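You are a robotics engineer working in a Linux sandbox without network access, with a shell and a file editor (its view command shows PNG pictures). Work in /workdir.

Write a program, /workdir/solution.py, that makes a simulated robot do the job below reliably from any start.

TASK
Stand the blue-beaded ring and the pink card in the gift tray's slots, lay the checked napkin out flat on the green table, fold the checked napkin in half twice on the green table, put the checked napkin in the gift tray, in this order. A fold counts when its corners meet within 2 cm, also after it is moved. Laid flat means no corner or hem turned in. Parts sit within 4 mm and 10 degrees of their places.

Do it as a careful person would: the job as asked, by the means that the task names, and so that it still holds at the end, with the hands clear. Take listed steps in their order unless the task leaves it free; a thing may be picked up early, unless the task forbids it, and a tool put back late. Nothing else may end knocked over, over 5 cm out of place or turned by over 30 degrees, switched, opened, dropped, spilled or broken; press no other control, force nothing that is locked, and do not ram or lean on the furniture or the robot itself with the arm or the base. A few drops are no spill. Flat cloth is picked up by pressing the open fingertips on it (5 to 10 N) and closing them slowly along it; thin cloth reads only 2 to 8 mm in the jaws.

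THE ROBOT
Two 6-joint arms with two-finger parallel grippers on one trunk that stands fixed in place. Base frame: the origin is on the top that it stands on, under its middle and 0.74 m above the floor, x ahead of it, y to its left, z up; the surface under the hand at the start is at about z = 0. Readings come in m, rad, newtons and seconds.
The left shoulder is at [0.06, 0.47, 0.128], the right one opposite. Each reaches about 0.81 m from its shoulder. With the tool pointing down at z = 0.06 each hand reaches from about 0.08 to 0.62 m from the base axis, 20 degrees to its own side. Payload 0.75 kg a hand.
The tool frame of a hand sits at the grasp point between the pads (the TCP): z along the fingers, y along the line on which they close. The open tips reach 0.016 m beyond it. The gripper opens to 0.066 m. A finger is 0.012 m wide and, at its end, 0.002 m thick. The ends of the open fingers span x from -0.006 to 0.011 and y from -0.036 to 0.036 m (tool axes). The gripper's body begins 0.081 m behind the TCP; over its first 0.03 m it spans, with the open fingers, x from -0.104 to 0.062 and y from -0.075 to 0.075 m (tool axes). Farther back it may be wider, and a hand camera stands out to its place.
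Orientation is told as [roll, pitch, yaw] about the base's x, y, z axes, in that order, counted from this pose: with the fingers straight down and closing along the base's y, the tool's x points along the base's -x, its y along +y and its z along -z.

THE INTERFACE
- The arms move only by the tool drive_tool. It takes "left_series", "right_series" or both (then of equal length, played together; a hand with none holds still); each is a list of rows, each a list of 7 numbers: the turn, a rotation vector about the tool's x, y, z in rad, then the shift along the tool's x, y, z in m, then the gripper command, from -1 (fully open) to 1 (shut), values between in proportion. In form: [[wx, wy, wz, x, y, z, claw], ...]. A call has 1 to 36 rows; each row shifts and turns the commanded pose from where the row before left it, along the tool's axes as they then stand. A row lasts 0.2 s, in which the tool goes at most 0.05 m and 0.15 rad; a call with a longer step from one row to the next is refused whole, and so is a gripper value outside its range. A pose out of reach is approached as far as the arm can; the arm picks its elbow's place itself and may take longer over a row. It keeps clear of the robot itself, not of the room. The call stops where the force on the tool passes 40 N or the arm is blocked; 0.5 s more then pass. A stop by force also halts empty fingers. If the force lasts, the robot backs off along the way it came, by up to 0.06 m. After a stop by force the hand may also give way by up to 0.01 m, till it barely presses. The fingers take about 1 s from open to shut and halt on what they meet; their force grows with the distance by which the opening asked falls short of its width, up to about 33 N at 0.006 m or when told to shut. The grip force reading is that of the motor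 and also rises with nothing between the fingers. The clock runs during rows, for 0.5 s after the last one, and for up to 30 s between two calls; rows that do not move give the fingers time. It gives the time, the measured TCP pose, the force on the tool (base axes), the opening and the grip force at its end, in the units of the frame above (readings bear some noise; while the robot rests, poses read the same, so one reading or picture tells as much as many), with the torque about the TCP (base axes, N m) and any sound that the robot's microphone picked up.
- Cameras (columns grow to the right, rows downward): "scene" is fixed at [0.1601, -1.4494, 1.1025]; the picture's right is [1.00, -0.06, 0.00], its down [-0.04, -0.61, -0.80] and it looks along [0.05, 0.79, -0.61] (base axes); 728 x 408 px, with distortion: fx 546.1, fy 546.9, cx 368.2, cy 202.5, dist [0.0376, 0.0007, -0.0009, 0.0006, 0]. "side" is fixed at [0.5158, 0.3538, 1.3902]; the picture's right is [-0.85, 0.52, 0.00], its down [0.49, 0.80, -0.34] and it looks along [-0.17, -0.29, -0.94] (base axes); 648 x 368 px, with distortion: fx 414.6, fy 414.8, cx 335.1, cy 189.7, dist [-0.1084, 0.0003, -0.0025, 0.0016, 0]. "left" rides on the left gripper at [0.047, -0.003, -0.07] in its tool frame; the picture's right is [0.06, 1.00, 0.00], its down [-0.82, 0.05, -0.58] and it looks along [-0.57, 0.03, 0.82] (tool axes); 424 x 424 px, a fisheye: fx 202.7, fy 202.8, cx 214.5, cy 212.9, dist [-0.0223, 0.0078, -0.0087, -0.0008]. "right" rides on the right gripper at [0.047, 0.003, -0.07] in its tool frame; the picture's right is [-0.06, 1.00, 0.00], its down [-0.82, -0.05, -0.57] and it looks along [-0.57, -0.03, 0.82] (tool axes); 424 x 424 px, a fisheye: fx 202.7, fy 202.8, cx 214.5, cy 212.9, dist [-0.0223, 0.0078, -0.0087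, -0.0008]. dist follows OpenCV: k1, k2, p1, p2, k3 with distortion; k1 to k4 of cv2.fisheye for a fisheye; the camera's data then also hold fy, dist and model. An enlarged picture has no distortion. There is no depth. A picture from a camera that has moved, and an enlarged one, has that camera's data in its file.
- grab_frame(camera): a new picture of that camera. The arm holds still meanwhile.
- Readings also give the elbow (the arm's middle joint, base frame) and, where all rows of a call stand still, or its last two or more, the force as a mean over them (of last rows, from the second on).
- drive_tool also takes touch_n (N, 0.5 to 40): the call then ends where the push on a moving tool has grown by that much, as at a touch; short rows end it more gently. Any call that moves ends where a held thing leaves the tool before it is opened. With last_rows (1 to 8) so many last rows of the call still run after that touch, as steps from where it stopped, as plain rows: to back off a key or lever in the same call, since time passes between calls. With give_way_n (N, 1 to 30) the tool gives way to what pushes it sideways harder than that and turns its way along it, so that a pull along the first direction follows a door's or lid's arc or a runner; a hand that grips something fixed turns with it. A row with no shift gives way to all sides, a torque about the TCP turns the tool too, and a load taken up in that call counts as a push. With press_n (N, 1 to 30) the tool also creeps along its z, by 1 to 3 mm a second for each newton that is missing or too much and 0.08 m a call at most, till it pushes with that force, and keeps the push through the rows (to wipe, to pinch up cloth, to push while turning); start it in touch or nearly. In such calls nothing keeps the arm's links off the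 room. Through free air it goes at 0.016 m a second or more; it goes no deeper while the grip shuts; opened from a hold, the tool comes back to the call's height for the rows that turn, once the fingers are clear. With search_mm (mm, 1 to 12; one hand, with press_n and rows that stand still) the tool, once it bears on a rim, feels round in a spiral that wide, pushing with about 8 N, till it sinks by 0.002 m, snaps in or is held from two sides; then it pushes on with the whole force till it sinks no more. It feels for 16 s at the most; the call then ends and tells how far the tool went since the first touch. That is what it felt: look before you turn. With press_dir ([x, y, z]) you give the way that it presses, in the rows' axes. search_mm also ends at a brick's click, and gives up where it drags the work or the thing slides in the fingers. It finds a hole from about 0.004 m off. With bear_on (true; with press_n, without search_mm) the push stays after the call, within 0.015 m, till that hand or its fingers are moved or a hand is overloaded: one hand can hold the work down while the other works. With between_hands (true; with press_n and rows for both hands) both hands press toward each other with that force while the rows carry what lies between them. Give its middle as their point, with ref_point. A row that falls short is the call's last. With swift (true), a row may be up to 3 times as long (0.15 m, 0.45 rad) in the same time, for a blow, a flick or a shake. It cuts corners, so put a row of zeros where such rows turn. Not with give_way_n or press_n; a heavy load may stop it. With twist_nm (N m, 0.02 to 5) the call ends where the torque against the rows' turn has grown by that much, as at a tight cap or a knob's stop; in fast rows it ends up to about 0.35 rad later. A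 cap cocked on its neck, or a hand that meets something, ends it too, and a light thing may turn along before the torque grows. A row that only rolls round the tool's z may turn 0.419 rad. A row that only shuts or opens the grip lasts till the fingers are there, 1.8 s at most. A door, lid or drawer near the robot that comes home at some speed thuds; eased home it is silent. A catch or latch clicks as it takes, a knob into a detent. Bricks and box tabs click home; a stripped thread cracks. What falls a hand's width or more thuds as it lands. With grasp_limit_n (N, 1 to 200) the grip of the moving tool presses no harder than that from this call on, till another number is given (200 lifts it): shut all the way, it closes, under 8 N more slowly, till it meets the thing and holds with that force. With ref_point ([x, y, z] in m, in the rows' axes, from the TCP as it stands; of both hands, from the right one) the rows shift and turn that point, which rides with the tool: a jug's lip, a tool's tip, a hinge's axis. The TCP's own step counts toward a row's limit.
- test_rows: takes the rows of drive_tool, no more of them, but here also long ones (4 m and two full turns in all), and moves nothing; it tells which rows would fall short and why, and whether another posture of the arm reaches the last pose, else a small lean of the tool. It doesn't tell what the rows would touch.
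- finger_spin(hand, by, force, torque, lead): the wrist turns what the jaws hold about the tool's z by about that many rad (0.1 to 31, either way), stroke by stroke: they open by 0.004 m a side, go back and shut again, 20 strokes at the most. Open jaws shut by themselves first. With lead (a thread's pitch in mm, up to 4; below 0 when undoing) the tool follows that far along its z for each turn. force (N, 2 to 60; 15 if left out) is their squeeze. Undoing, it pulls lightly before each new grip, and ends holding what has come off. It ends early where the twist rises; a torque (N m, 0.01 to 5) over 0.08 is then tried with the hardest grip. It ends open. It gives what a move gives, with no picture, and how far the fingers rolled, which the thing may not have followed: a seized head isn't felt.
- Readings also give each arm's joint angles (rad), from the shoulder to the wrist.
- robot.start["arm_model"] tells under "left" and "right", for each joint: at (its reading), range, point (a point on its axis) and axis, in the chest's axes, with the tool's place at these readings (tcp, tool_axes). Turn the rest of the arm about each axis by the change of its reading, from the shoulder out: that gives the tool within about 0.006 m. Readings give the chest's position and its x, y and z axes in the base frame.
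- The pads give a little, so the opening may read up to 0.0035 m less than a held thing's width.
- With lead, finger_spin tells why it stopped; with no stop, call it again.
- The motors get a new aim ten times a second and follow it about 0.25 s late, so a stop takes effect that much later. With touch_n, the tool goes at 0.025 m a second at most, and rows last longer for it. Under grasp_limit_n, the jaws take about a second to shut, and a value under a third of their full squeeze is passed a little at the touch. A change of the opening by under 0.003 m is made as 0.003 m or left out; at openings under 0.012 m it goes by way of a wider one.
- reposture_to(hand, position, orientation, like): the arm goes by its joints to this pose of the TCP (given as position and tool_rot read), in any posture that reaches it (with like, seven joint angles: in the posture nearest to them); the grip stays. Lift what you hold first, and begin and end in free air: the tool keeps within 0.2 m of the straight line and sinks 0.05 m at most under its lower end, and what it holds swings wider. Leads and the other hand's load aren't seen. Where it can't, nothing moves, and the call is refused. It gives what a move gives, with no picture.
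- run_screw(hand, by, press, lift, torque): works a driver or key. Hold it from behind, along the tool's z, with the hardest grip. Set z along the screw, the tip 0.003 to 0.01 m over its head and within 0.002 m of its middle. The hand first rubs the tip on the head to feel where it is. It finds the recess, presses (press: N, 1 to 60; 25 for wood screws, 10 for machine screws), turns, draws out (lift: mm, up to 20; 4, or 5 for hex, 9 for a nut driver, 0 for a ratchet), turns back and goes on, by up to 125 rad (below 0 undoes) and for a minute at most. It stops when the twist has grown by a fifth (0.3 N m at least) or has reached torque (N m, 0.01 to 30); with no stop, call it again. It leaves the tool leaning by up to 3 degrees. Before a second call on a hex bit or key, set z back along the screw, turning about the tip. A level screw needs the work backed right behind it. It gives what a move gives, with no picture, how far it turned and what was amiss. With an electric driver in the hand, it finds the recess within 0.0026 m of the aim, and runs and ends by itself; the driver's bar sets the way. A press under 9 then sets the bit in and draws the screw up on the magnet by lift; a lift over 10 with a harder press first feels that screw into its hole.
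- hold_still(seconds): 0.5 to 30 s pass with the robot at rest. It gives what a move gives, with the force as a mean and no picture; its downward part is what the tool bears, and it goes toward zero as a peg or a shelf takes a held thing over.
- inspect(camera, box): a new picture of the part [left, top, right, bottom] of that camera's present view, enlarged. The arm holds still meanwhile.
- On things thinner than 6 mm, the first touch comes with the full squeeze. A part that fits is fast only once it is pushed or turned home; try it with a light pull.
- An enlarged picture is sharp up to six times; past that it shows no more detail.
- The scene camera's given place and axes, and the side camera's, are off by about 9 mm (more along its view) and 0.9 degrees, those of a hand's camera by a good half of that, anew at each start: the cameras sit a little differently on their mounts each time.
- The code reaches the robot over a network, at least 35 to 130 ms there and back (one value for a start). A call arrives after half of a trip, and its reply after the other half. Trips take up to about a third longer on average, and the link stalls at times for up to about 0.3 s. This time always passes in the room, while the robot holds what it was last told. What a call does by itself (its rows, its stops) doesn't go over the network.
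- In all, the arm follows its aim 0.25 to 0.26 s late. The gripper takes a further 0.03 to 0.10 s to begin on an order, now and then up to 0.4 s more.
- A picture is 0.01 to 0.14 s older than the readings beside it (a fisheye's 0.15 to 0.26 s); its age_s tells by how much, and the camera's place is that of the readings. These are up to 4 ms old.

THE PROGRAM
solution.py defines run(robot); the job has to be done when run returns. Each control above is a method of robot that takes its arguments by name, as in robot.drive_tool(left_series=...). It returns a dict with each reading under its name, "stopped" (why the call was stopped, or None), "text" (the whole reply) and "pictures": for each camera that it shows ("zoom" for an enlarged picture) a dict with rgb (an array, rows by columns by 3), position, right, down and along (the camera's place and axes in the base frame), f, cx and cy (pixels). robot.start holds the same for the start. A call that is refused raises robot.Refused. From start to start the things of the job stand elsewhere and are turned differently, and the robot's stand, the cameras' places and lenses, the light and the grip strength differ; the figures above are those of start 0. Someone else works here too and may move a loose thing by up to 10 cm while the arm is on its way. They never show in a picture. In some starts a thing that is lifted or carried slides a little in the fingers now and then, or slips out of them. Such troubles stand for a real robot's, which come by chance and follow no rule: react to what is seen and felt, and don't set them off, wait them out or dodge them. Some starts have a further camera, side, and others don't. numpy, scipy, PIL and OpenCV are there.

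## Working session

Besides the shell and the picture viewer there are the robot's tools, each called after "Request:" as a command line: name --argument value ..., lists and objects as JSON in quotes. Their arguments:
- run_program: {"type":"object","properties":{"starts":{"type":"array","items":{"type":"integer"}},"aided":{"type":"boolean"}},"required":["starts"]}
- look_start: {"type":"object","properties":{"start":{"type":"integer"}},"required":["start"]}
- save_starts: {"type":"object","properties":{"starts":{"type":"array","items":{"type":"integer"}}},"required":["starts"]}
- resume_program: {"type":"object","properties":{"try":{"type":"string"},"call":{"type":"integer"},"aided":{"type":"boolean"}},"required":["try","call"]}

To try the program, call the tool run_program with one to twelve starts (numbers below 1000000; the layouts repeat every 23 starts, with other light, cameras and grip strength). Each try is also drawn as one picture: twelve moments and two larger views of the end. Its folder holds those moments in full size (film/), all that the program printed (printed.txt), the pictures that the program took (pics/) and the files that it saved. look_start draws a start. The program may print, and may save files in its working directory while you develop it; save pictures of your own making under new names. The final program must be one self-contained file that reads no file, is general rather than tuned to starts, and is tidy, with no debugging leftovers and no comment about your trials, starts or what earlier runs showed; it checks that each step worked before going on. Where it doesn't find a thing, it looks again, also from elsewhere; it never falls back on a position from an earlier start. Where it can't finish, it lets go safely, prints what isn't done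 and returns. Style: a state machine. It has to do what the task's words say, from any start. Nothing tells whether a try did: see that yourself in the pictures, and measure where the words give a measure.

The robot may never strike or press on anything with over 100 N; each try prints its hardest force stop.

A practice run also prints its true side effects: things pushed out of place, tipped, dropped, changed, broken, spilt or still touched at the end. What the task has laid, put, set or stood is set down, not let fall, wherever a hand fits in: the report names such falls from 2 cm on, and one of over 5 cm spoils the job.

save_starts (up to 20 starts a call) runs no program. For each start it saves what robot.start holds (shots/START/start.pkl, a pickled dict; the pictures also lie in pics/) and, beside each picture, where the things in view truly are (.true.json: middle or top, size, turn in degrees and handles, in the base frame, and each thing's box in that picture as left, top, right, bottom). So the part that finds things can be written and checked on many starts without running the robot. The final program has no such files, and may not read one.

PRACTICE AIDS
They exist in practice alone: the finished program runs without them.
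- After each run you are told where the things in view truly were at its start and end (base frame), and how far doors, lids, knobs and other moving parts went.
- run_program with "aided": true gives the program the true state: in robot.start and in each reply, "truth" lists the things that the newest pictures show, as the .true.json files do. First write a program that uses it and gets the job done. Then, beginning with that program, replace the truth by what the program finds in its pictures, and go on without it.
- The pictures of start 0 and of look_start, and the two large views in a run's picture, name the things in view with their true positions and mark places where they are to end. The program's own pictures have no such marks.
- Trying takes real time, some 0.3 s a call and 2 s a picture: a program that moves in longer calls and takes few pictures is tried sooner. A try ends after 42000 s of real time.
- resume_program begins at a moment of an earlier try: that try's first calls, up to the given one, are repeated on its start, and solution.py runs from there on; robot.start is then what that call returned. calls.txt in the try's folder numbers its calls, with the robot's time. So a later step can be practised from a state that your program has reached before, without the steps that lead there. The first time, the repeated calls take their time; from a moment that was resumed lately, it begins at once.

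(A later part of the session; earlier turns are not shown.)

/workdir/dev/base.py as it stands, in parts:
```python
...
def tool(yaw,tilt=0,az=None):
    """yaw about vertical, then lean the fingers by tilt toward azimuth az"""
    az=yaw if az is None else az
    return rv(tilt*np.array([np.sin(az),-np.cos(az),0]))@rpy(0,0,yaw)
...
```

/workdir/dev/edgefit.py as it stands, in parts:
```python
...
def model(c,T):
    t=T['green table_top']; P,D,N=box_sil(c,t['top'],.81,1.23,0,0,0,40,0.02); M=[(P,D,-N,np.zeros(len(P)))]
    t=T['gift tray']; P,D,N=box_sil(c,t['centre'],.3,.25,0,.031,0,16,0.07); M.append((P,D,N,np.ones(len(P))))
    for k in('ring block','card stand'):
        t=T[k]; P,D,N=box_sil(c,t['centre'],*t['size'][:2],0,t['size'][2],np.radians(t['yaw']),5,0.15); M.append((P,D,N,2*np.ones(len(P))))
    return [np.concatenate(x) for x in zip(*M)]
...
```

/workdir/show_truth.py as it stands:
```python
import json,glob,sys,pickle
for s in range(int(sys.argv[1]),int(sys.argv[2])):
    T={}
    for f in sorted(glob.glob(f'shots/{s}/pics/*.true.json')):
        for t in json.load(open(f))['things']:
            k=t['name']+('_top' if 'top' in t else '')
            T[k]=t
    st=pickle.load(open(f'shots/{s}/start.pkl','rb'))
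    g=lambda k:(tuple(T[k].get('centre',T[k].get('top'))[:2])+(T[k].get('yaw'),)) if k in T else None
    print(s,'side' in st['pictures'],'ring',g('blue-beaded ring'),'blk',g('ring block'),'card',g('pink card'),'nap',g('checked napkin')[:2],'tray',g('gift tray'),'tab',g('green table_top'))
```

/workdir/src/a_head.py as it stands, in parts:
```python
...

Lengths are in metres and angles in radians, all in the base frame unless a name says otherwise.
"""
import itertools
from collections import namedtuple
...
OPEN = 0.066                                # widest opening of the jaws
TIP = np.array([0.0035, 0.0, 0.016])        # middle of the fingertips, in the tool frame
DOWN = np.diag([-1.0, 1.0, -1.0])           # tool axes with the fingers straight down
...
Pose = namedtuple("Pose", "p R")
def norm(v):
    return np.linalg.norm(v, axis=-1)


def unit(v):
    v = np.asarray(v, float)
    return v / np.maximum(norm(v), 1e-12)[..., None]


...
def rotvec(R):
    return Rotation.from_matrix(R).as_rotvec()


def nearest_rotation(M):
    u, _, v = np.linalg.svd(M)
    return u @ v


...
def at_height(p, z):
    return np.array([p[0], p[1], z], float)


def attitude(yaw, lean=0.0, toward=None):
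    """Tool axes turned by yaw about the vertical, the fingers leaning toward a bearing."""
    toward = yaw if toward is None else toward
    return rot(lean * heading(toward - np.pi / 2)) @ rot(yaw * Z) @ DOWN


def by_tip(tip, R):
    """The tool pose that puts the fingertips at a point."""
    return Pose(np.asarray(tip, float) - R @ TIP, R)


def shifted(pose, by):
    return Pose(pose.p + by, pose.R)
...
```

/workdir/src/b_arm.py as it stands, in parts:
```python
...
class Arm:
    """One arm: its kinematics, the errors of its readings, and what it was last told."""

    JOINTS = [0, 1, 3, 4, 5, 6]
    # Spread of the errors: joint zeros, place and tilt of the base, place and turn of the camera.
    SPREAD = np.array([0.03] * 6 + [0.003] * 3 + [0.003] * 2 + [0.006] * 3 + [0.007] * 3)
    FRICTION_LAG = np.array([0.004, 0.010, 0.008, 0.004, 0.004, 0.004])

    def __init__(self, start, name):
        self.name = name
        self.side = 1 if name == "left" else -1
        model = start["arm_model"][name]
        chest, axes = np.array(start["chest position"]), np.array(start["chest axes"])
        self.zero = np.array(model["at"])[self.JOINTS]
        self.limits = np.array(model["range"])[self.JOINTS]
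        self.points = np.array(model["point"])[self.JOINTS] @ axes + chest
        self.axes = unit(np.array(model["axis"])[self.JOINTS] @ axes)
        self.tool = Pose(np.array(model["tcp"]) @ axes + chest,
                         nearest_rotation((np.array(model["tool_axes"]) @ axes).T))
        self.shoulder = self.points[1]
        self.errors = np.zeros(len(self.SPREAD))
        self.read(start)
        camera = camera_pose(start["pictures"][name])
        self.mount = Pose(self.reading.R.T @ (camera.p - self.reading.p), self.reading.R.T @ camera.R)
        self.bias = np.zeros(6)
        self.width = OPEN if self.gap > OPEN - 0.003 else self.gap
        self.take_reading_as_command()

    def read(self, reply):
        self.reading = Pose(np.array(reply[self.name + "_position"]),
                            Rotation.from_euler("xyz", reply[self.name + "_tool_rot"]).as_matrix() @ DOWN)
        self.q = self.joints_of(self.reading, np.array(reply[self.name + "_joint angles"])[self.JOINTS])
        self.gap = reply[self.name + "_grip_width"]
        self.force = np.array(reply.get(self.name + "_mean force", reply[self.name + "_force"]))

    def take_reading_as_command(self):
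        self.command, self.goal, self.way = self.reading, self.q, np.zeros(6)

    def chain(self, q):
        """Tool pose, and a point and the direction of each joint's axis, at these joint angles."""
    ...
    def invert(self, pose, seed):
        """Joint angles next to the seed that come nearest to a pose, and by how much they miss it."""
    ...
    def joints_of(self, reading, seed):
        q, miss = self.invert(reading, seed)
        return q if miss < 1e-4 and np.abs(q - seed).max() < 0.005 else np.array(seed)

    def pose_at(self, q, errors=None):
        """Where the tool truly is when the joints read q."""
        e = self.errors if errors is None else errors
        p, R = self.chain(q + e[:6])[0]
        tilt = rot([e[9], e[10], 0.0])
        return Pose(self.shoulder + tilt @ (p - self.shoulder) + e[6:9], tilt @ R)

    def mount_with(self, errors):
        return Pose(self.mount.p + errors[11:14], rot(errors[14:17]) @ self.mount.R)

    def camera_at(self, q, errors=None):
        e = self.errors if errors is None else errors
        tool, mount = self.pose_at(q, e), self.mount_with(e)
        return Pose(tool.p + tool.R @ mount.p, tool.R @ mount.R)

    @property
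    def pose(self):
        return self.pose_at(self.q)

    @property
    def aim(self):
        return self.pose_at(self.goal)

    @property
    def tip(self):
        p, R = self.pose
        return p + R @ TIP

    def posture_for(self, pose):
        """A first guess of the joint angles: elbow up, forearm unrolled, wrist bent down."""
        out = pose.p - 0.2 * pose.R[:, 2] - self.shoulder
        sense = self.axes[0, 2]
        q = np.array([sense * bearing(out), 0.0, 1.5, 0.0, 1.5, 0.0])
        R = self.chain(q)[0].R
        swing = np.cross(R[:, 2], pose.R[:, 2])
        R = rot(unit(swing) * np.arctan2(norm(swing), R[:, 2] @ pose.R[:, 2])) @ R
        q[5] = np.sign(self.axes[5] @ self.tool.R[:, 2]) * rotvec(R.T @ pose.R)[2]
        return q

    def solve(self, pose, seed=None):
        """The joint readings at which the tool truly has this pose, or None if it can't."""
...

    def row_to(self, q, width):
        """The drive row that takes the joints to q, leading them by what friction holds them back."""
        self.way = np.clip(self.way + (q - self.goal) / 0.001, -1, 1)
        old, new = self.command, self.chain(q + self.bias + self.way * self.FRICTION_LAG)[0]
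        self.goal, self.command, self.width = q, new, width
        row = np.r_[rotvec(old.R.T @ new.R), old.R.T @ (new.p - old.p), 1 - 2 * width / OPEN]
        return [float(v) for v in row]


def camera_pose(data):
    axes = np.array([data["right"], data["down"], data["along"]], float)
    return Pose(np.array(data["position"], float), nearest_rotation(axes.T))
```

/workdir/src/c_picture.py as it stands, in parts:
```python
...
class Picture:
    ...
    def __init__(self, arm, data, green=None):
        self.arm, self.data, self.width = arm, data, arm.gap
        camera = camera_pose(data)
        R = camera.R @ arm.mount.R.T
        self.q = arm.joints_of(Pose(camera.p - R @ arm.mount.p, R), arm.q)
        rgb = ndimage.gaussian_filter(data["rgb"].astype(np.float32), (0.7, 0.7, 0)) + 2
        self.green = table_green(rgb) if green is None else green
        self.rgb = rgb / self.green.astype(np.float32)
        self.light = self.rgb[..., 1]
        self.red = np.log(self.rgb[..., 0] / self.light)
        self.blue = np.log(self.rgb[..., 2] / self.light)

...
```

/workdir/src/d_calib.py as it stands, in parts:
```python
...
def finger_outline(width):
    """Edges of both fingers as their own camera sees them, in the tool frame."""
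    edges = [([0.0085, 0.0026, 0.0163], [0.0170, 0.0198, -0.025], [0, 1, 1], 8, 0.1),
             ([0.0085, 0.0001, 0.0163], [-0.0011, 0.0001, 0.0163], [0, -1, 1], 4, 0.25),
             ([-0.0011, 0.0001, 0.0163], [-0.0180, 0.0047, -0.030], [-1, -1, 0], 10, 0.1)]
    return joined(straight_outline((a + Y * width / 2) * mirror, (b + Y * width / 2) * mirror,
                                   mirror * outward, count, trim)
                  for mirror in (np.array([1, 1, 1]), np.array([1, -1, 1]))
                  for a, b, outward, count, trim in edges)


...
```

View /workdir/pics/m.png

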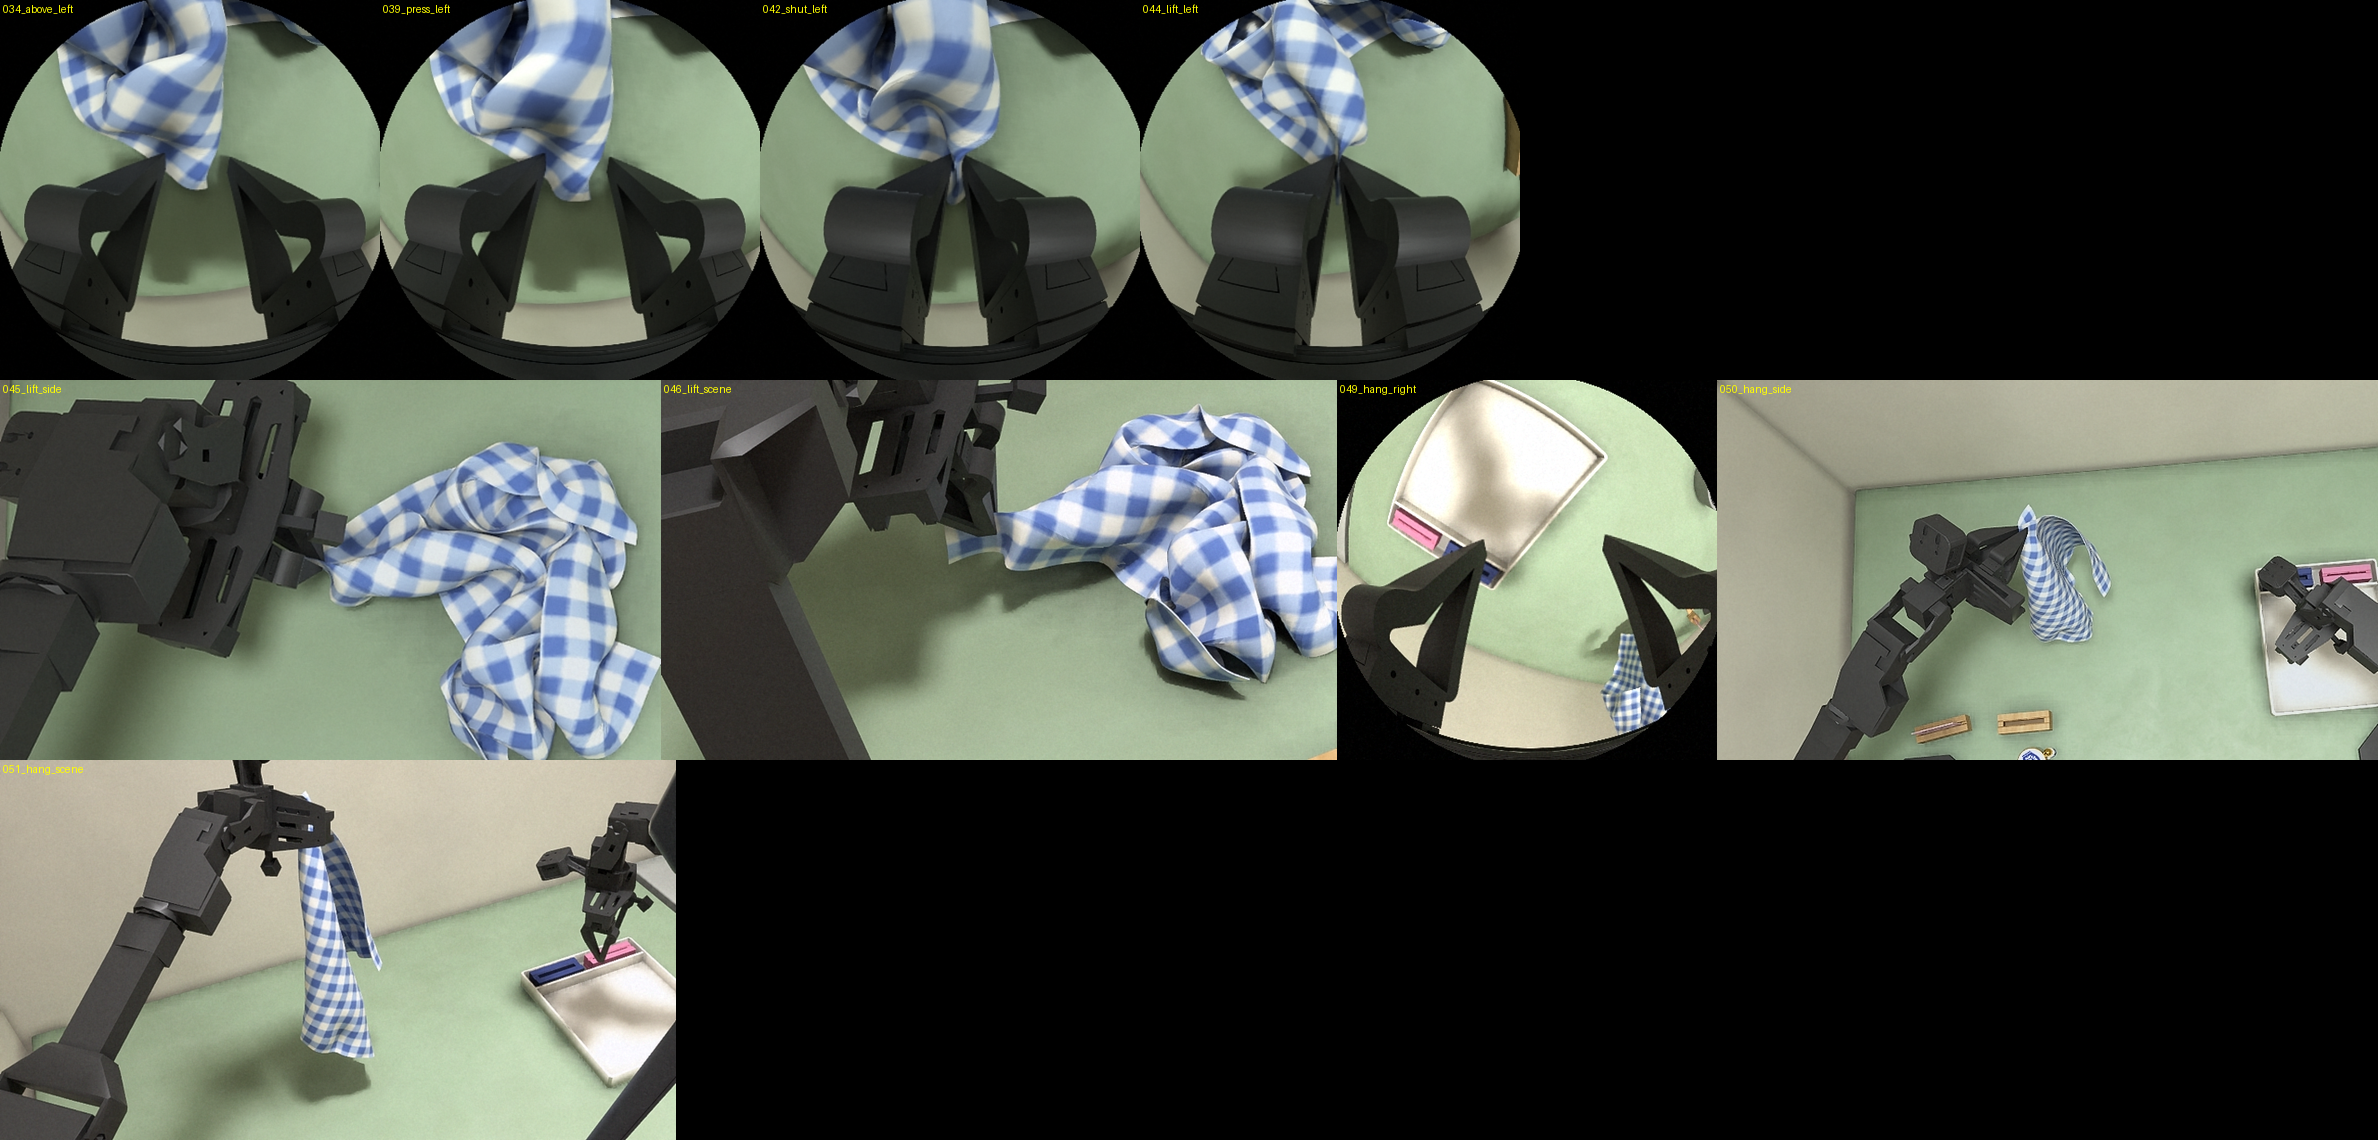

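```bash
cd /workdir; cat > dev/fric.py <<'EOF'
import sys,pickle,glob
sys.path[:0]=['/workdir/src','/workdir/dev']
import numpy as np
from e_body import *
np.set_printoptions(precision=1,suppress=True,linewidth=200)
for run in sys.argv[1:]:
    n,start,T,b,obj=pickle.load(open(run+'/calib.pkl','rb'))
    M=pickle.load(open(run+'/moves.pkl','rb'))
    for a in b.arms:
        print(run,a.name)
        for m in M:
            m=m[a.name]
            if not m['moved']: continue
            told,_=a.invert(m['cmd'],m['goal'])
            P,pts,ax=a.chain(m['q'])
            r=[norm((p-a.shoulder)[:2]) for p in(pts[2],pts[4],P.p)]
            print(m['rows'],np.round(r,2).tolist(),m['way'].round(1),(told-m['q'])*1e3,m['F'])
EOF
python3 dev/fric.py runs/006_start3 | head -50; python3 show_truth.py 0 23 | cut -c1-260 | head -30
```

```text
runs/006_start3 left
13 [0.06, 0.36, 0.35] [-1.   1.   1.   0.8 -1.  -1. ] [ -6.3  -0.   -0.4   3.3  -6.2 -10.1] [0.2, -0.4, 3.5]
15 [0.01, 0.3, 0.3] [ 1. -1.  1.  1. -1.  1.] [  5.8 -23.9  -3.1  -0.1  -1.2   6. ] [4.6, -1.1, 1.3]
23 [0.14, 0.44, 0.38] [ 1.  1. -1. -1.  1. -1.] [ 2.7 -4.6 -9.   0.5  2.2 -4. ] [-5.3, 5.9, -2.3]
14 [0.07, 0.37, 0.35] [ 1. -1.  1.  1. -1. -1.] [  5.5 -26.9  -5.2   0.5   0.5  -5.4] [5.2, -5.0, 2.4]
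16 [0.08, 0.37, 0.39] [ 1.  1.  1.  1. -1. -1.] [ 2.4 -3.2 -2.4  4.2 -4.8 -3.4] [0.2, 0.6, 1.8]
12 [0.18, 0.48, 0.54] [ 1.  1. -1. -1. -1.  1.] [ 3.5 -9.1 -7.   0.1 -6.5  7. ] [-4.4, 7.3, -3.1]
16 [0.22, 0.52, 0.65] [-1.  1.  1. -1. -1.  1.] [-0.8 -6.8 -4.3 -7.  -4.5  8. ] [1.0, -1.7, 2.9]
33 [0.2, 0.5, 0.62] [ 1. -1.  1. -1.  1.  1.] [  2.8 -49.1   0.9   2.2  -2.9   0.6] [3.0, -6.7, -1.0]
17 [0.05, 0.34, 0.34] [-1. -1.  1.  1.  1. -1.] [ -5.4 -33.7   1.9   3.2   3.1  -4.2] [7.1, -3.9, 1.1]
17 [0.1, 0.38, 0.38] [-1.  1.  1. -1. -1.  1.] [-5.7 -2.5  3.7  1.5 -8.3  2.1] [0.6, 0.9, 3.1]
3 [0.14, 0.38, 0.37] [-1.   1.   1.  -1.  -1.   0.9] [-2.9 -0.5  0.8  1.4 -5.4  0.4] [0.9, 0.1, 2.4]
1 [0.14, 0.38, 0.38] [-0.1 -1.  -1.   1.  -0.9 -1. ] [  1.7 -33.1 -10.    4.1  -2.1  -3.5] [-0.3, -0.8, -4.0]
1 [0.13, 0.38, 0.38] [ 0.8 -1.   1.  -1.   1.   1. ] [  3.2 -35.7   2.5  -1.9   5.8   3.9] [5.7, -0.8, -2.9]
1 [0.13, 0.38, 0.38] [-1.  -1.  -1.  -0.3  0.8  0. ] [ -6.3 -35.7  -6.3   2.7  -0.2  -0.9] [-0.2, -0.3, -4.3]
1 [0.13, 0.38, 0.38] [-1. -1.  1.  1. -1. -1.] [ -2.8 -34.4   4.2   0.7  -7.7   2.6] [7.8, -1.2, -0.9]
3 [0.14, 0.38, 0.38] [-1.  1.  1.  1. -1. -1.] [-2.9 -0.6 -0.5  2.6 -3.8  2.6] [1.2, -0.1, 2.9]
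3 [0.14, 0.38, 0.38] [-1.  1.  1.  1. -1. -1.] [-2.9 -1.8  0.6  2.6 -1.7  2.6] [0.8, 0.2, 3.4]
3 [0.14, 0.38, 0.38] [-1.  1.  1.  1. -1. -1.] [-2.9 -0.8  2.5  2.6 -3.6  2.6] [0.3, 0.1, 4.3]
3 [0.14, 0.38, 0.38] [-1.  1.  1.  1. -1. -1.] [-2.9  7.4  3.2  2.6 -4.5  2.6] [-0.4, -1.4, 12.7]
7 [0.14, 0.38, 0.38] [-1.  1.  1.  1. -1. -1.] [-0.9  7.4  3.2 -1.4 -2.5 -1.4] [-1.6, 0.4, 15.0]
1 [0.14, 0.38, 0.38] [-1.  1.  1.  1. -1. -1.] [-0.9  7.4  3.2 -1.4 -1.5 -1.4] [-2.1, 1.4, 14.2]
4 [0.11, 0.38, 0.38] [-0.8 -1.  -1.   1.   1.  -0.9] [ -0.1 -35.3 -10.3   0.7   3.6  -0.9] [0.8, -0.2, -4.7]
16 [0.0, 0.3, 0.39] [ 1. -1. -1.  1.  1. -1.] [  2.  -32.3  -9.1   5.3  -1.1  -9.5] [1.7, 0.0, -3.7]
16 [0.0, 0.28, 0.46] [ 1.  1. -1. -1. -1. -1.] [  1.7  -4.8  -7.4  -0.5 -14.7  -0.1] [-3.5, 4.6, -5.1]
runs/006_start3 right
13 [0.07, 0.37, 0.43] [ 1.  1. -1.  1. -1. -1.] [  1.1  -1.8 -12.1   2.   -6.6  -4.8] [-5.1, -5.9, -2.6]
15 [0.1, 0.39, 0.39] [ 1.  1.  1. -1.  1. -1.] [ 3.5 -2.2  0.8 -2.7 -1.8 -3.3] [-0.6, -1.7, 1.4]
23 [0.02, 0.28, 0.24] [-1.  -1.   1.  -0.6  1.   1. ] [  0.1 -29.2   2.9   0.2   0.7   7.2] [5.9, 3.3, 2.4]
14 [0.07, 0.37, 0.36] [-1.   1.  -1.   0.5 -1.   1. ] [  0.1  -0.1 -13.   -0.   -4.9   6.1] [-5.6, -1.8, -1.7]
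16 [0.08, 0.37, 0.3] [ 1.  1. -1. -1.  1. -1.] [  2.9  -2.1 -11.9  -2.6   3.1  -7. ] [-5.5, -3.5, -3.2]
12 [0.13, 0.43, 0.41] [-1.  1. -1.  1. -1.  1.] [ -3.4  -4.7 -10.8   1.7  -2.1   4.6] [-6.6, -1.3, -2.5]
16 [0.04, 0.26, 0.27] [ 1. -1.  1. -1. -1.  1.] [  5.2 -29.6   6.1  -4.1  -6.4   9.3] [6.7, 1.4, 2.8]
33 [0.07, 0.36, 0.36] [-1.  1. -1.  1. -1. -1.] [ -0.8  -1.1 -11.    1.7  -3.8  -0.6] [-6.5, 0.2, -2.0]
17 [0.04, 0.33, 0.32] [ 1. -1. -1. -1.  1.  1.] [  7.2 -32.6 -12.7  -4.6   3.7  13. ] [1.4, 0.6, -4.3]
0 True ring (0.344, 0.049, 157.0) blk (0.322, 0.143, -116.0) card (0.259, 0.402, -91.0) nap (0.381, 0.286) tray (0.33, -0.38, -90.0) tab (0.33, -0.045, -90.0)
1 True ring (0.123, 0.258, 68.0) blk (0.21, 0.275, -90.0) card (0.28, 0.432, -94.0) nap (0.452, 0.355) tray (0.33, -0.33, -90.0) tab (0.33, 0.005, -90.0)
2 True ring (0.136, 0.321, 77.0) blk (0.21, 0.275, -90.0) card (0.299, 0.45, -67.0) nap (0.389, 0.274) tray (0.33, -0.33, -90.0) tab (0.33, 0.005, -90.0)
3 True ring (0.13, 0.253, 119.0) blk (0.21, 0.275, -90.0) card (0.211, 0.435, -80.0) nap (0.406, 0.308) tray (0.33, -0.33, -90.0) tab (0.33, 0.005, -90.0)
4 True ring (0.125, 0.227, 142.0) blk (0.21, 0.225, -90.0) card (0.256, 0.366, -102.0) nap (0.385, 0.222) tray (0.33, -0.38, -90.0) tab (0.33, -0.045, -90.0)
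5 True ring (0.07, 0.119, 49.0) blk (0.047, 0.214, -52.0) card (0.17, 0.267, -89.0) nap (0.372, 0.411) tray (0.33, -0.33, -90.0) tab (0.33, 0.005, -90.0)
6 True ring (0.127, 0.292, 159.0) blk (0.21, 0.275, -90.0) card (0.236, 0.428, -68.0) nap (0.408, 0.293) tray (0.33, -0.33, -90.0) tab (0.33, 0.005, -90.0)
7 True ring (0.242, 0.183, -169.0) blk (0.21, 0.275, -90.0) card (0.23, 0.407, -85.0) nap (0.437, 0.374) tray (0.33, -0.33, -90.0) tab (0.33, 0.005, -90.0)
8 True ring (0.132, 0.288, -132.0) blk (0.21, 0.275, -90.0) card (0.243, 0.39, -93.0) nap (0.349, 0.3) tray (0.33, -0.33, -90.0) tab (0.33, 0.005, -90.0)
9 True ring (0.111, 0.293, -3.0) blk (0.21, 0.275, -90.0) card (0.261, 0.431, -65.0) nap (0.443, 0.343) tray (0.33, -0.33, -90.0) tab (0.33, 0.005, -90.0)
10 True ring (0.138, 0.327, 104.0) blk (0.21, 0.275, -90.0) card (0.226, 0.39, -91.0) nap (0.428, 0.384) tray (0.33, -0.33, -90.0) tab (0.33, 0.005, -90.0)
11 True ring (0.014, 0.226, 5.0) blk (0.077, 0.227, -97.0) card (0.165, 0.298, -79.0) nap (0.397, 0.376) tray (0.33, -0.33, -90.0) tab (0.33, 0.005, -90.0)
12 True ring (0.236, 0.129, 8.0) blk (0.252, 0.222, -103.0) card (0.198, 0.442, -73.0) nap (0.469, 0.321) tray (0.33, -0.33, -90.0) tab (0.33, 0.005, -90.0)
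13 True ring (0.105, 0.123, 71.0) blk (0.087, 0.204, -108.0) card (0.221, 0.31, -123.0) nap (0.398, 0.346) tray (0.33, -0.33, -90.0) tab (0.33, 0.005, -90.0)
14 True ring (0.122, 0.279, -109.0) blk (0.21, 0.275, -90.0) card (0.303, 0.461, -98.0) nap (0.377, 0.292) tray (0.33, -0.33, -90.0) tab (0.33, 0.005, -90.0)
15 True ring (0.087, 0.217, 177.0) blk (0.123, 0.29, -74.0) card (0.257, 0.444, -51.0) nap (0.426, 0.271) tray (0.33, -0.33, -90.0) tab (0.33, 0.005, -90.0)
16 True ring (0.129, 0.232, -4.0) blk (0.21, 0.275, -90.0) card (0.18, 0.417, -123.0) nap (0.391, 0.37) tray (0.33, -0.33, -90.0) tab (0.33, 0.005, -90.0)
17 True ring (0.248, 0.139, -7.0) blk (0.313, 0.164, -103.0) card (0.264, 0.425, -82.0) nap (0.438, 0.286) tray (0.33, -0.33, -90.0) tab (0.33, 0.005, -90.0)
18 True ring (0.115, 0.335, -174.0) blk (0.21, 0.225, -90.0) card (0.235, 0.383, -79.0) nap (0.355, 0.204) tray (0.33, -0.38, -90.0) tab (0.33, -0.045, -90.0)
19 True ring (0.257, 0.087, -21.0) blk (0.322, 0.155, -90.0) card (0.216, 0.324, -57.0) nap (0.4, 0.391) tray (0.33, -0.33, -90.0) tab (0.33, 0.005, -90.0)
20 True ring (0.265, 0.112, -115.0) blk (0.258, 0.202, -109.0) card (0.185, 0.388, -125.0) nap (0.418, 0.386) tray (0.33, -0.33, -90.0) tab (0.33, 0.005, -90.0)
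21 True ring (0.129, 0.223, -34.0) blk (0.21, 0.275, -90.0) card (0.2, 0.405, -114.0) nap (0.4, 0.399) tray (0.33, -0.33, -90.0) tab (0.33, 0.005, -90.0)
22 True ring (0.147, 0.152, 71.0) blk (0.16, 0.25, -57.0) card (0.26, 0.465, -96.0) nap (0.42, 0.358) tray (0.33, -0.33, -90.0) tab (0.33, 0.005, -90.0)
```

```bash
cd /workdir; cat > dev/t_reach.py <<'EOF'
import sys,pickle
sys.path[:0]=['/workdir/src','/workdir/dev']
from e_body import *
np.set_printoptions(precision=3,suppress=True,linewidth=200)
s=pickle.load(open('shots/3/start.pkl','rb'))
a=Arm(s,'left')
print(a.limits.T, a.points, sep='\n')
for z in (0,0.1,0.2,0.3,0.35,0.4,0.47,0.52):
    row=[]
    for r in (0.15,0.2,0.3,0.4,0.5,0.55,0.6,0.65,0.7,0.73,0.76):
        ok=[l for l in range(-70,110,5) if a.solve(by_tip(at_height(a.shoulder,z)+r*X,attitude(0,np.radians(l)))) is not None]
        row.append(f'{r}:{ok[0]}..{ok[-1]}' if ok else f'{r}:-')
    print(z,' '.join(row))
# stiffness
import glob
for run in ('runs/006_start3','runs/006_start7'):
    n,start,T,b,obj=pickle.load(open(run+'/calib.pkl','rb'))
    print(T.keys())
print(T)
EOF
python3 dev/t_reach.py
```

```text
[[-3.054 -1.815  0.035 -3.054 -1.833 -3.054]
 [ 3.054  1.222  3.107  3.054  2.199  3.054]]
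[[0.06  0.47  0.08 ]
 [0.06  0.47  0.128]
 [0.05  0.478 0.434]
 [0.204 0.367 0.498]
 [0.28  0.312 0.53 ]
 [0.28  0.312 0.425]]
0 0.15:-70..25 0.2:-70..25 0.3:-70..25 0.4:-50..25 0.5:-25..30 0.55:-10..35 0.6:5..40 0.65:20..45 0.7:30..50 0.73:40..50 0.76:55..55
0.1 0.15:-70..40 0.2:-70..55 0.3:-55..45 0.4:-40..40 0.5:-20..45 0.55:-5..45 0.6:10..50 0.65:25..50 0.7:35..55 0.73:45..60 0.76:55..65
0.2 0.15:-50..40 0.2:-50..65 0.3:-35..60 0.4:-25..55 0.5:-5..55 0.55:10..55 0.6:20..60 0.65:35..60 0.7:45..65 0.73:55..65 0.76:65..70
0.3 0.15:-15..40 0.2:-20..65 0.3:-15..75 0.4:-5..70 0.5:15..65 0.55:25..65 0.6:35..70 0.65:45..70 0.7:60..75 0.73:65..75 0.76:75..80
0.35 0.15:0..40 0.2:-5..65 0.3:-5..80 0.4:5..75 0.5:25..70 0.55:35..70 0.6:45..75 0.65:55..75 0.7:65..80 0.73:75..80 0.76:85..85
0.4 0.15:10..40 0.2:10..65 0.3:5..85 0.4:15..80 0.5:35..75 0.55:45..80 0.6:50..80 0.65:60..80 0.7:75..85 0.73:85..90 0.76:95..95
0.47 0.15:25..40 0.2:25..65 0.3:25..95 0.4:35..90 0.5:50..85 0.55:55..85 0.6:65..85 0.65:75..90 0.7:90..95 0.73:100..100 0.76:-
0.52 0.15:35..40 0.2:35..65 0.3:35..100 0.4:45..95 0.5:60..90 0.55:65..90 0.6:75..95 0.65:85..95 0.7:- 0.73:- 0.76:-
dict_keys(['blue-beaded ring', 'pink card', 'checked napkin', 'green table_top', 'gift tray_top', 'gift tray', 'ring block', 'card stand', 'fretwork pane', 'pink votive', 'pane block'])
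dict_keys(['blue-beaded ring', 'pink card', 'checked napkin', 'green table_top', 'gift tray_top', 'ring block', 'card stand', 'gift tray', 'fretwork pane', 'pane block'])
{'blue-beaded ring': {'name': 'blue-beaded ring', 'centre': [0.242, 0.183, 0.038], 'size': [0.088, 0.058, 0.076], 'yaw': -169.0, 'tilt': 0, 'foot_top_z': [0.0, 0.076]}, 'pink card': {'name': 'pink card', 'centre': [0.23, 0.407, 0.038], 'size': [0.078, 0.001, 0.06], 'yaw': -85.0, 'tilt': 2, 'foot_top_z': [0.008, 0.068]}, 'checked napkin': {'name': 'checked napkin', 'centre': [0.437, 0.374, 0.023], 'corners': [[0.492, 0.287, 0.001], [0.528, 0.487, 0.002], [0.355, 0.421, 0.029], [0.349, 0.334, 0.001]], 'top_z': 0.073, 'own_corners': [[0.34, 0.39, 0.002], [0.407, 0.3, 0.001], [0.397, 0.301, 0.001], [0.528, 0.487, 0.002]], 'lies_open': 0.21}, 'green table_top': {'name': 'green table', 'top': [0.33, 0.005, 0.0], 'size': [1.23, 0.81], 'yaw': -90.0}, 'gift tray_top': {'name': 'gift tray', 'top': [0.305, -0.33, 0.005], 'size': [0.24, 0.24], 'yaw': -90.0}, 'ring block': {'name': 'ring block', 'centre': [0.21, 0.275, 0.015], 'size': [0.099, 0.037, 0.03], 'yaw': -90.0, 'tilt': 0, 'foot_top_z': [0.0, 0.03]}, 'card stand': {'name': 'card stand', 'centre': [0.231, 0.407, 0.013], 'size': [0.099, 0.031, 0.026], 'yaw': -85.0, 'tilt': 0, 'foot_top_z': [0.0, 0.026]}, 'gift tray': {'name': 'gift tray', 'centre': [0.33, -0.33, 0.016], 'size': [0.25, 0.3, 0.031], 'yaw': -90.0, 'tilt': 0, 'foot_top_z': [0.0, 0.031]}, 'fretwork pane': {'name': 'fretwork pane', 'centre': [0.142, -0.75, 0.053], 'size': [0.091, 0.003, 0.094], 'yaw': 0.0, 'tilt': 0, 'foot_top_z': [0.006, 0.1]}, 'pane block': {'name': 'pane block', 'centre': [0.142, -0.775, 0.013], 'size': [0.19, 0.11, 0.026], 'yaw': -90.0, 'tilt': 0, 'foot_top_z': [0.0, 0.026]}}
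```

```bash
cd /workdir; python3 - <<'EOF'
import re
p='src/a_head.py'; s=open(p).read()
s=s.replace('''def by_tip(tip, R):
    """The tool pose that puts the fingertips at a point."""
    return Pose(np.asarray(tip, float) - R @ TIP, R)


''','''def compose(a, b):
    """Pose b, told in a's axes, in the frame that a is told in."""
    return Pose(a.p + a.R @ b.p, a.R @ b.R)


def inverse(a):
    return Pose(-a.R.T @ a.p, a.R.T)


''')
s=s.replace('''unless a name says otherwise.
''','''unless a name says otherwise.
A hand's pose has the tool's axes and lies between the fingertips.
''')
open(p,'w').write(s)

p='src/b_arm.py'; s=open(p).read()
s=s.replace('''    FRICTION_LAG = np.array([0.004, 0.010, 0.008, 0.004, 0.004, 0.004])
''','''    STIFFNESS = np.array([200.0, 400.0, 190.0, 50.0, 50.0, 20.0])       # of the joints, N m per rad
    # Balls that enclose the gripper's body and camera: x, y, z from the fingertips, and radius.
    HAND = np.array([[0.045, 0.0, -0.09, 0.025], [-0.09, 0.0, -0.112, 0.022], [-0.045, 0.0, -0.125, 0.035],
                     [0.0, 0.055, -0.12, 0.03], [0.0, -0.055, -0.12, 0.03], [0.0, 0.0, -0.14, 0.045]])
''')
s=s.replace('''        self.tool = Pose(np.array(model["tcp"]) @ axes + chest,
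                         nearest_rotation((np.array(model["tool_axes"]) @ axes).T))
''','''        R = nearest_rotation((np.array(model["tool_axes"]) @ axes).T)
        self.tool = Pose(np.array(model["tcp"]) @ axes + chest + R @ TIP, R)
''')
s=s.replace('''        camera = camera_pose(start["pictures"][name])
        self.mount = Pose(self.reading.R.T @ (camera.p - self.reading.p), self.reading.R.T @ camera.R)
        self.bias = np.zeros(6)
''','''        self.mount = compose(inverse(self.reading), camera_pose(start["pictures"][name]))
        self.bias, self.push = np.zeros(6), np.zeros(3)
''')
s=s.replace('''        self.reading = Pose(np.array(reply[self.name + "_position"]),
                            Rotation.from_euler("xyz", reply[self.name + "_tool_rot"]).as_matrix() @ DOWN)
''','''        R = Rotation.from_euler("xyz", reply[self.name + "_tool_rot"]).as_matrix() @ DOWN
        self.reading = Pose(reply[self.name + "_position"] + R @ TIP, R)
''')
s=s.replace('''        self.command, self.goal, self.way = self.reading, self.q, np.zeros(6)
''','''        self.command, self.told, self.goal, self.way = self.reading, self.q, self.q, np.zeros(6)
''')
s=s.replace('''        tool, mount = self.pose_at(q, e), self.mount_with(e)
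        return Pose(tool.p + tool.R @ mount.p, tool.R @ mount.R)
''','''        return compose(self.pose_at(q, e), self.mount_with(e))
''')
s=s.replace('''    @property
    def tip(self):
        p, R = self.pose
        return p + R @ TIP

''','''    def balls(self, q):
        """Centres and radii of balls that enclose the arm, all but its fingers."""
        (p, R), points, axes = self.chain(q + self.errors[:6])
        shoulder, elbow, wrist = points[[1, 2, 4]]
        knee = elbow + 0.06 * np.sign(self.axes[1] @ np.cross(self.tool.p - self.shoulder, Z)) * unit(
            np.cross(axes[1], elbow - shoulder))
        centres = np.r_[np.linspace(shoulder, knee, 5)[1:], np.linspace(elbow, wrist, 6), p + self.HAND[:, :3] @ R.T]
        return centres, np.r_[[0.045] * 10, self.HAND[:, 3]]

''')
s=s.replace("out = pose.p - 0.2 * pose.R[:, 2] - self.shoulder","out = pose.p - 0.216 * pose.R[:, 2] - self.shoulder")
i=s.index("    def row_to"); j=s.index("def camera_pose")
s=s[:i]+'''    def lead(self, q):
        """By how much the joints' command has to lead them against sag and friction, and to push."""
        (p, _), points, axes = self.chain(q)
        reach = norm((points[4] - self.shoulder)[:2])
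        sag = np.array([0.0, -0.05 * reach, -0.0045, 0.0, -0.0015, 0.0])
        friction = np.array([0.0033, 0.009 + 0.018 * reach, 0.006, 0.0025, 0.003, 0.005])
        return self.bias + sag + self.way * friction + np.cross(axes, p - points) @ self.push / self.STIFFNESS

    def learn(self):
        """At rest in free air: take up what the joints that moved fell short of their goal."""
        self.bias = self.bias + np.clip(self.goal - self.q, -0.02, 0.02) * (np.abs(self.way) == 1)
        self.goal = np.where(np.abs(self.way) == 1, self.q, self.goal)

    def row_to(self, q, width):
        """The drive row that takes the joints to q and the jaws to this width."""
        self.way = np.clip(self.way + (q - self.goal) / 0.001, -1, 1)
        old, self.goal, self.told, self.width = self.command, q, q + self.lead(q), width
        self.command = self.chain(self.told)[0]
        shift, turn = compose(inverse(old), self.command)
        return [float(v) for v in np.r_[rotvec(turn), shift + TIP - turn @ TIP, 1 - 2 * width / OPEN]]


'''+s[j:]
open(p,'w').write(s)

p='src/c_picture.py'; s=open(p).read()
s=s.replace('''        camera = camera_pose(data)
        R = camera.R @ arm.mount.R.T
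        self.q = arm.joints_of(Pose(camera.p - R @ arm.mount.p, R), arm.q)
''','''        self.q = arm.joints_of(compose(camera_pose(data), inverse(arm.mount)), arm.q)
''')
open(p,'w').write(s)
p='src/d_calib.py'; s=open(p).read()
s=s.replace("(a + Y * width / 2) * mirror, (b + Y * width / 2) * mirror,","(a - TIP + Y * width / 2) * mirror, (b - TIP + Y * width / 2) * mirror,")
open(p,'w').write(s)
EOF
grep -n "inspect\|zoom" -r runs/006_start3/calls.txt | head -3; python3 - <<'EOF'
import json,glob
f=sorted(glob.glob('/workdir/runs/006_start3/pics/*zoom*.json'))
print(f[:2]); print(open(f[0]).read()[:700])
EOF
```

```text
45:45 71.2 s inspect
46:46 71.4 s inspect
50:50 79.4 s inspect
['/workdir/runs/006_start3/pics/054_zoom.json', '/workdir/runs/006_start3/pics/055_zoom.json']
{"position": [0.0988, -0.0162, 1.147], "right": [-0.0836, -0.9965, 0.0], "down": [-0.975, 0.0818, -0.2068], "along": [0.2061, -0.0173, -0.9784], "f": 1897.4, "cx": 1070.7, "cy": 285.9, "age_s": 0.096}
```

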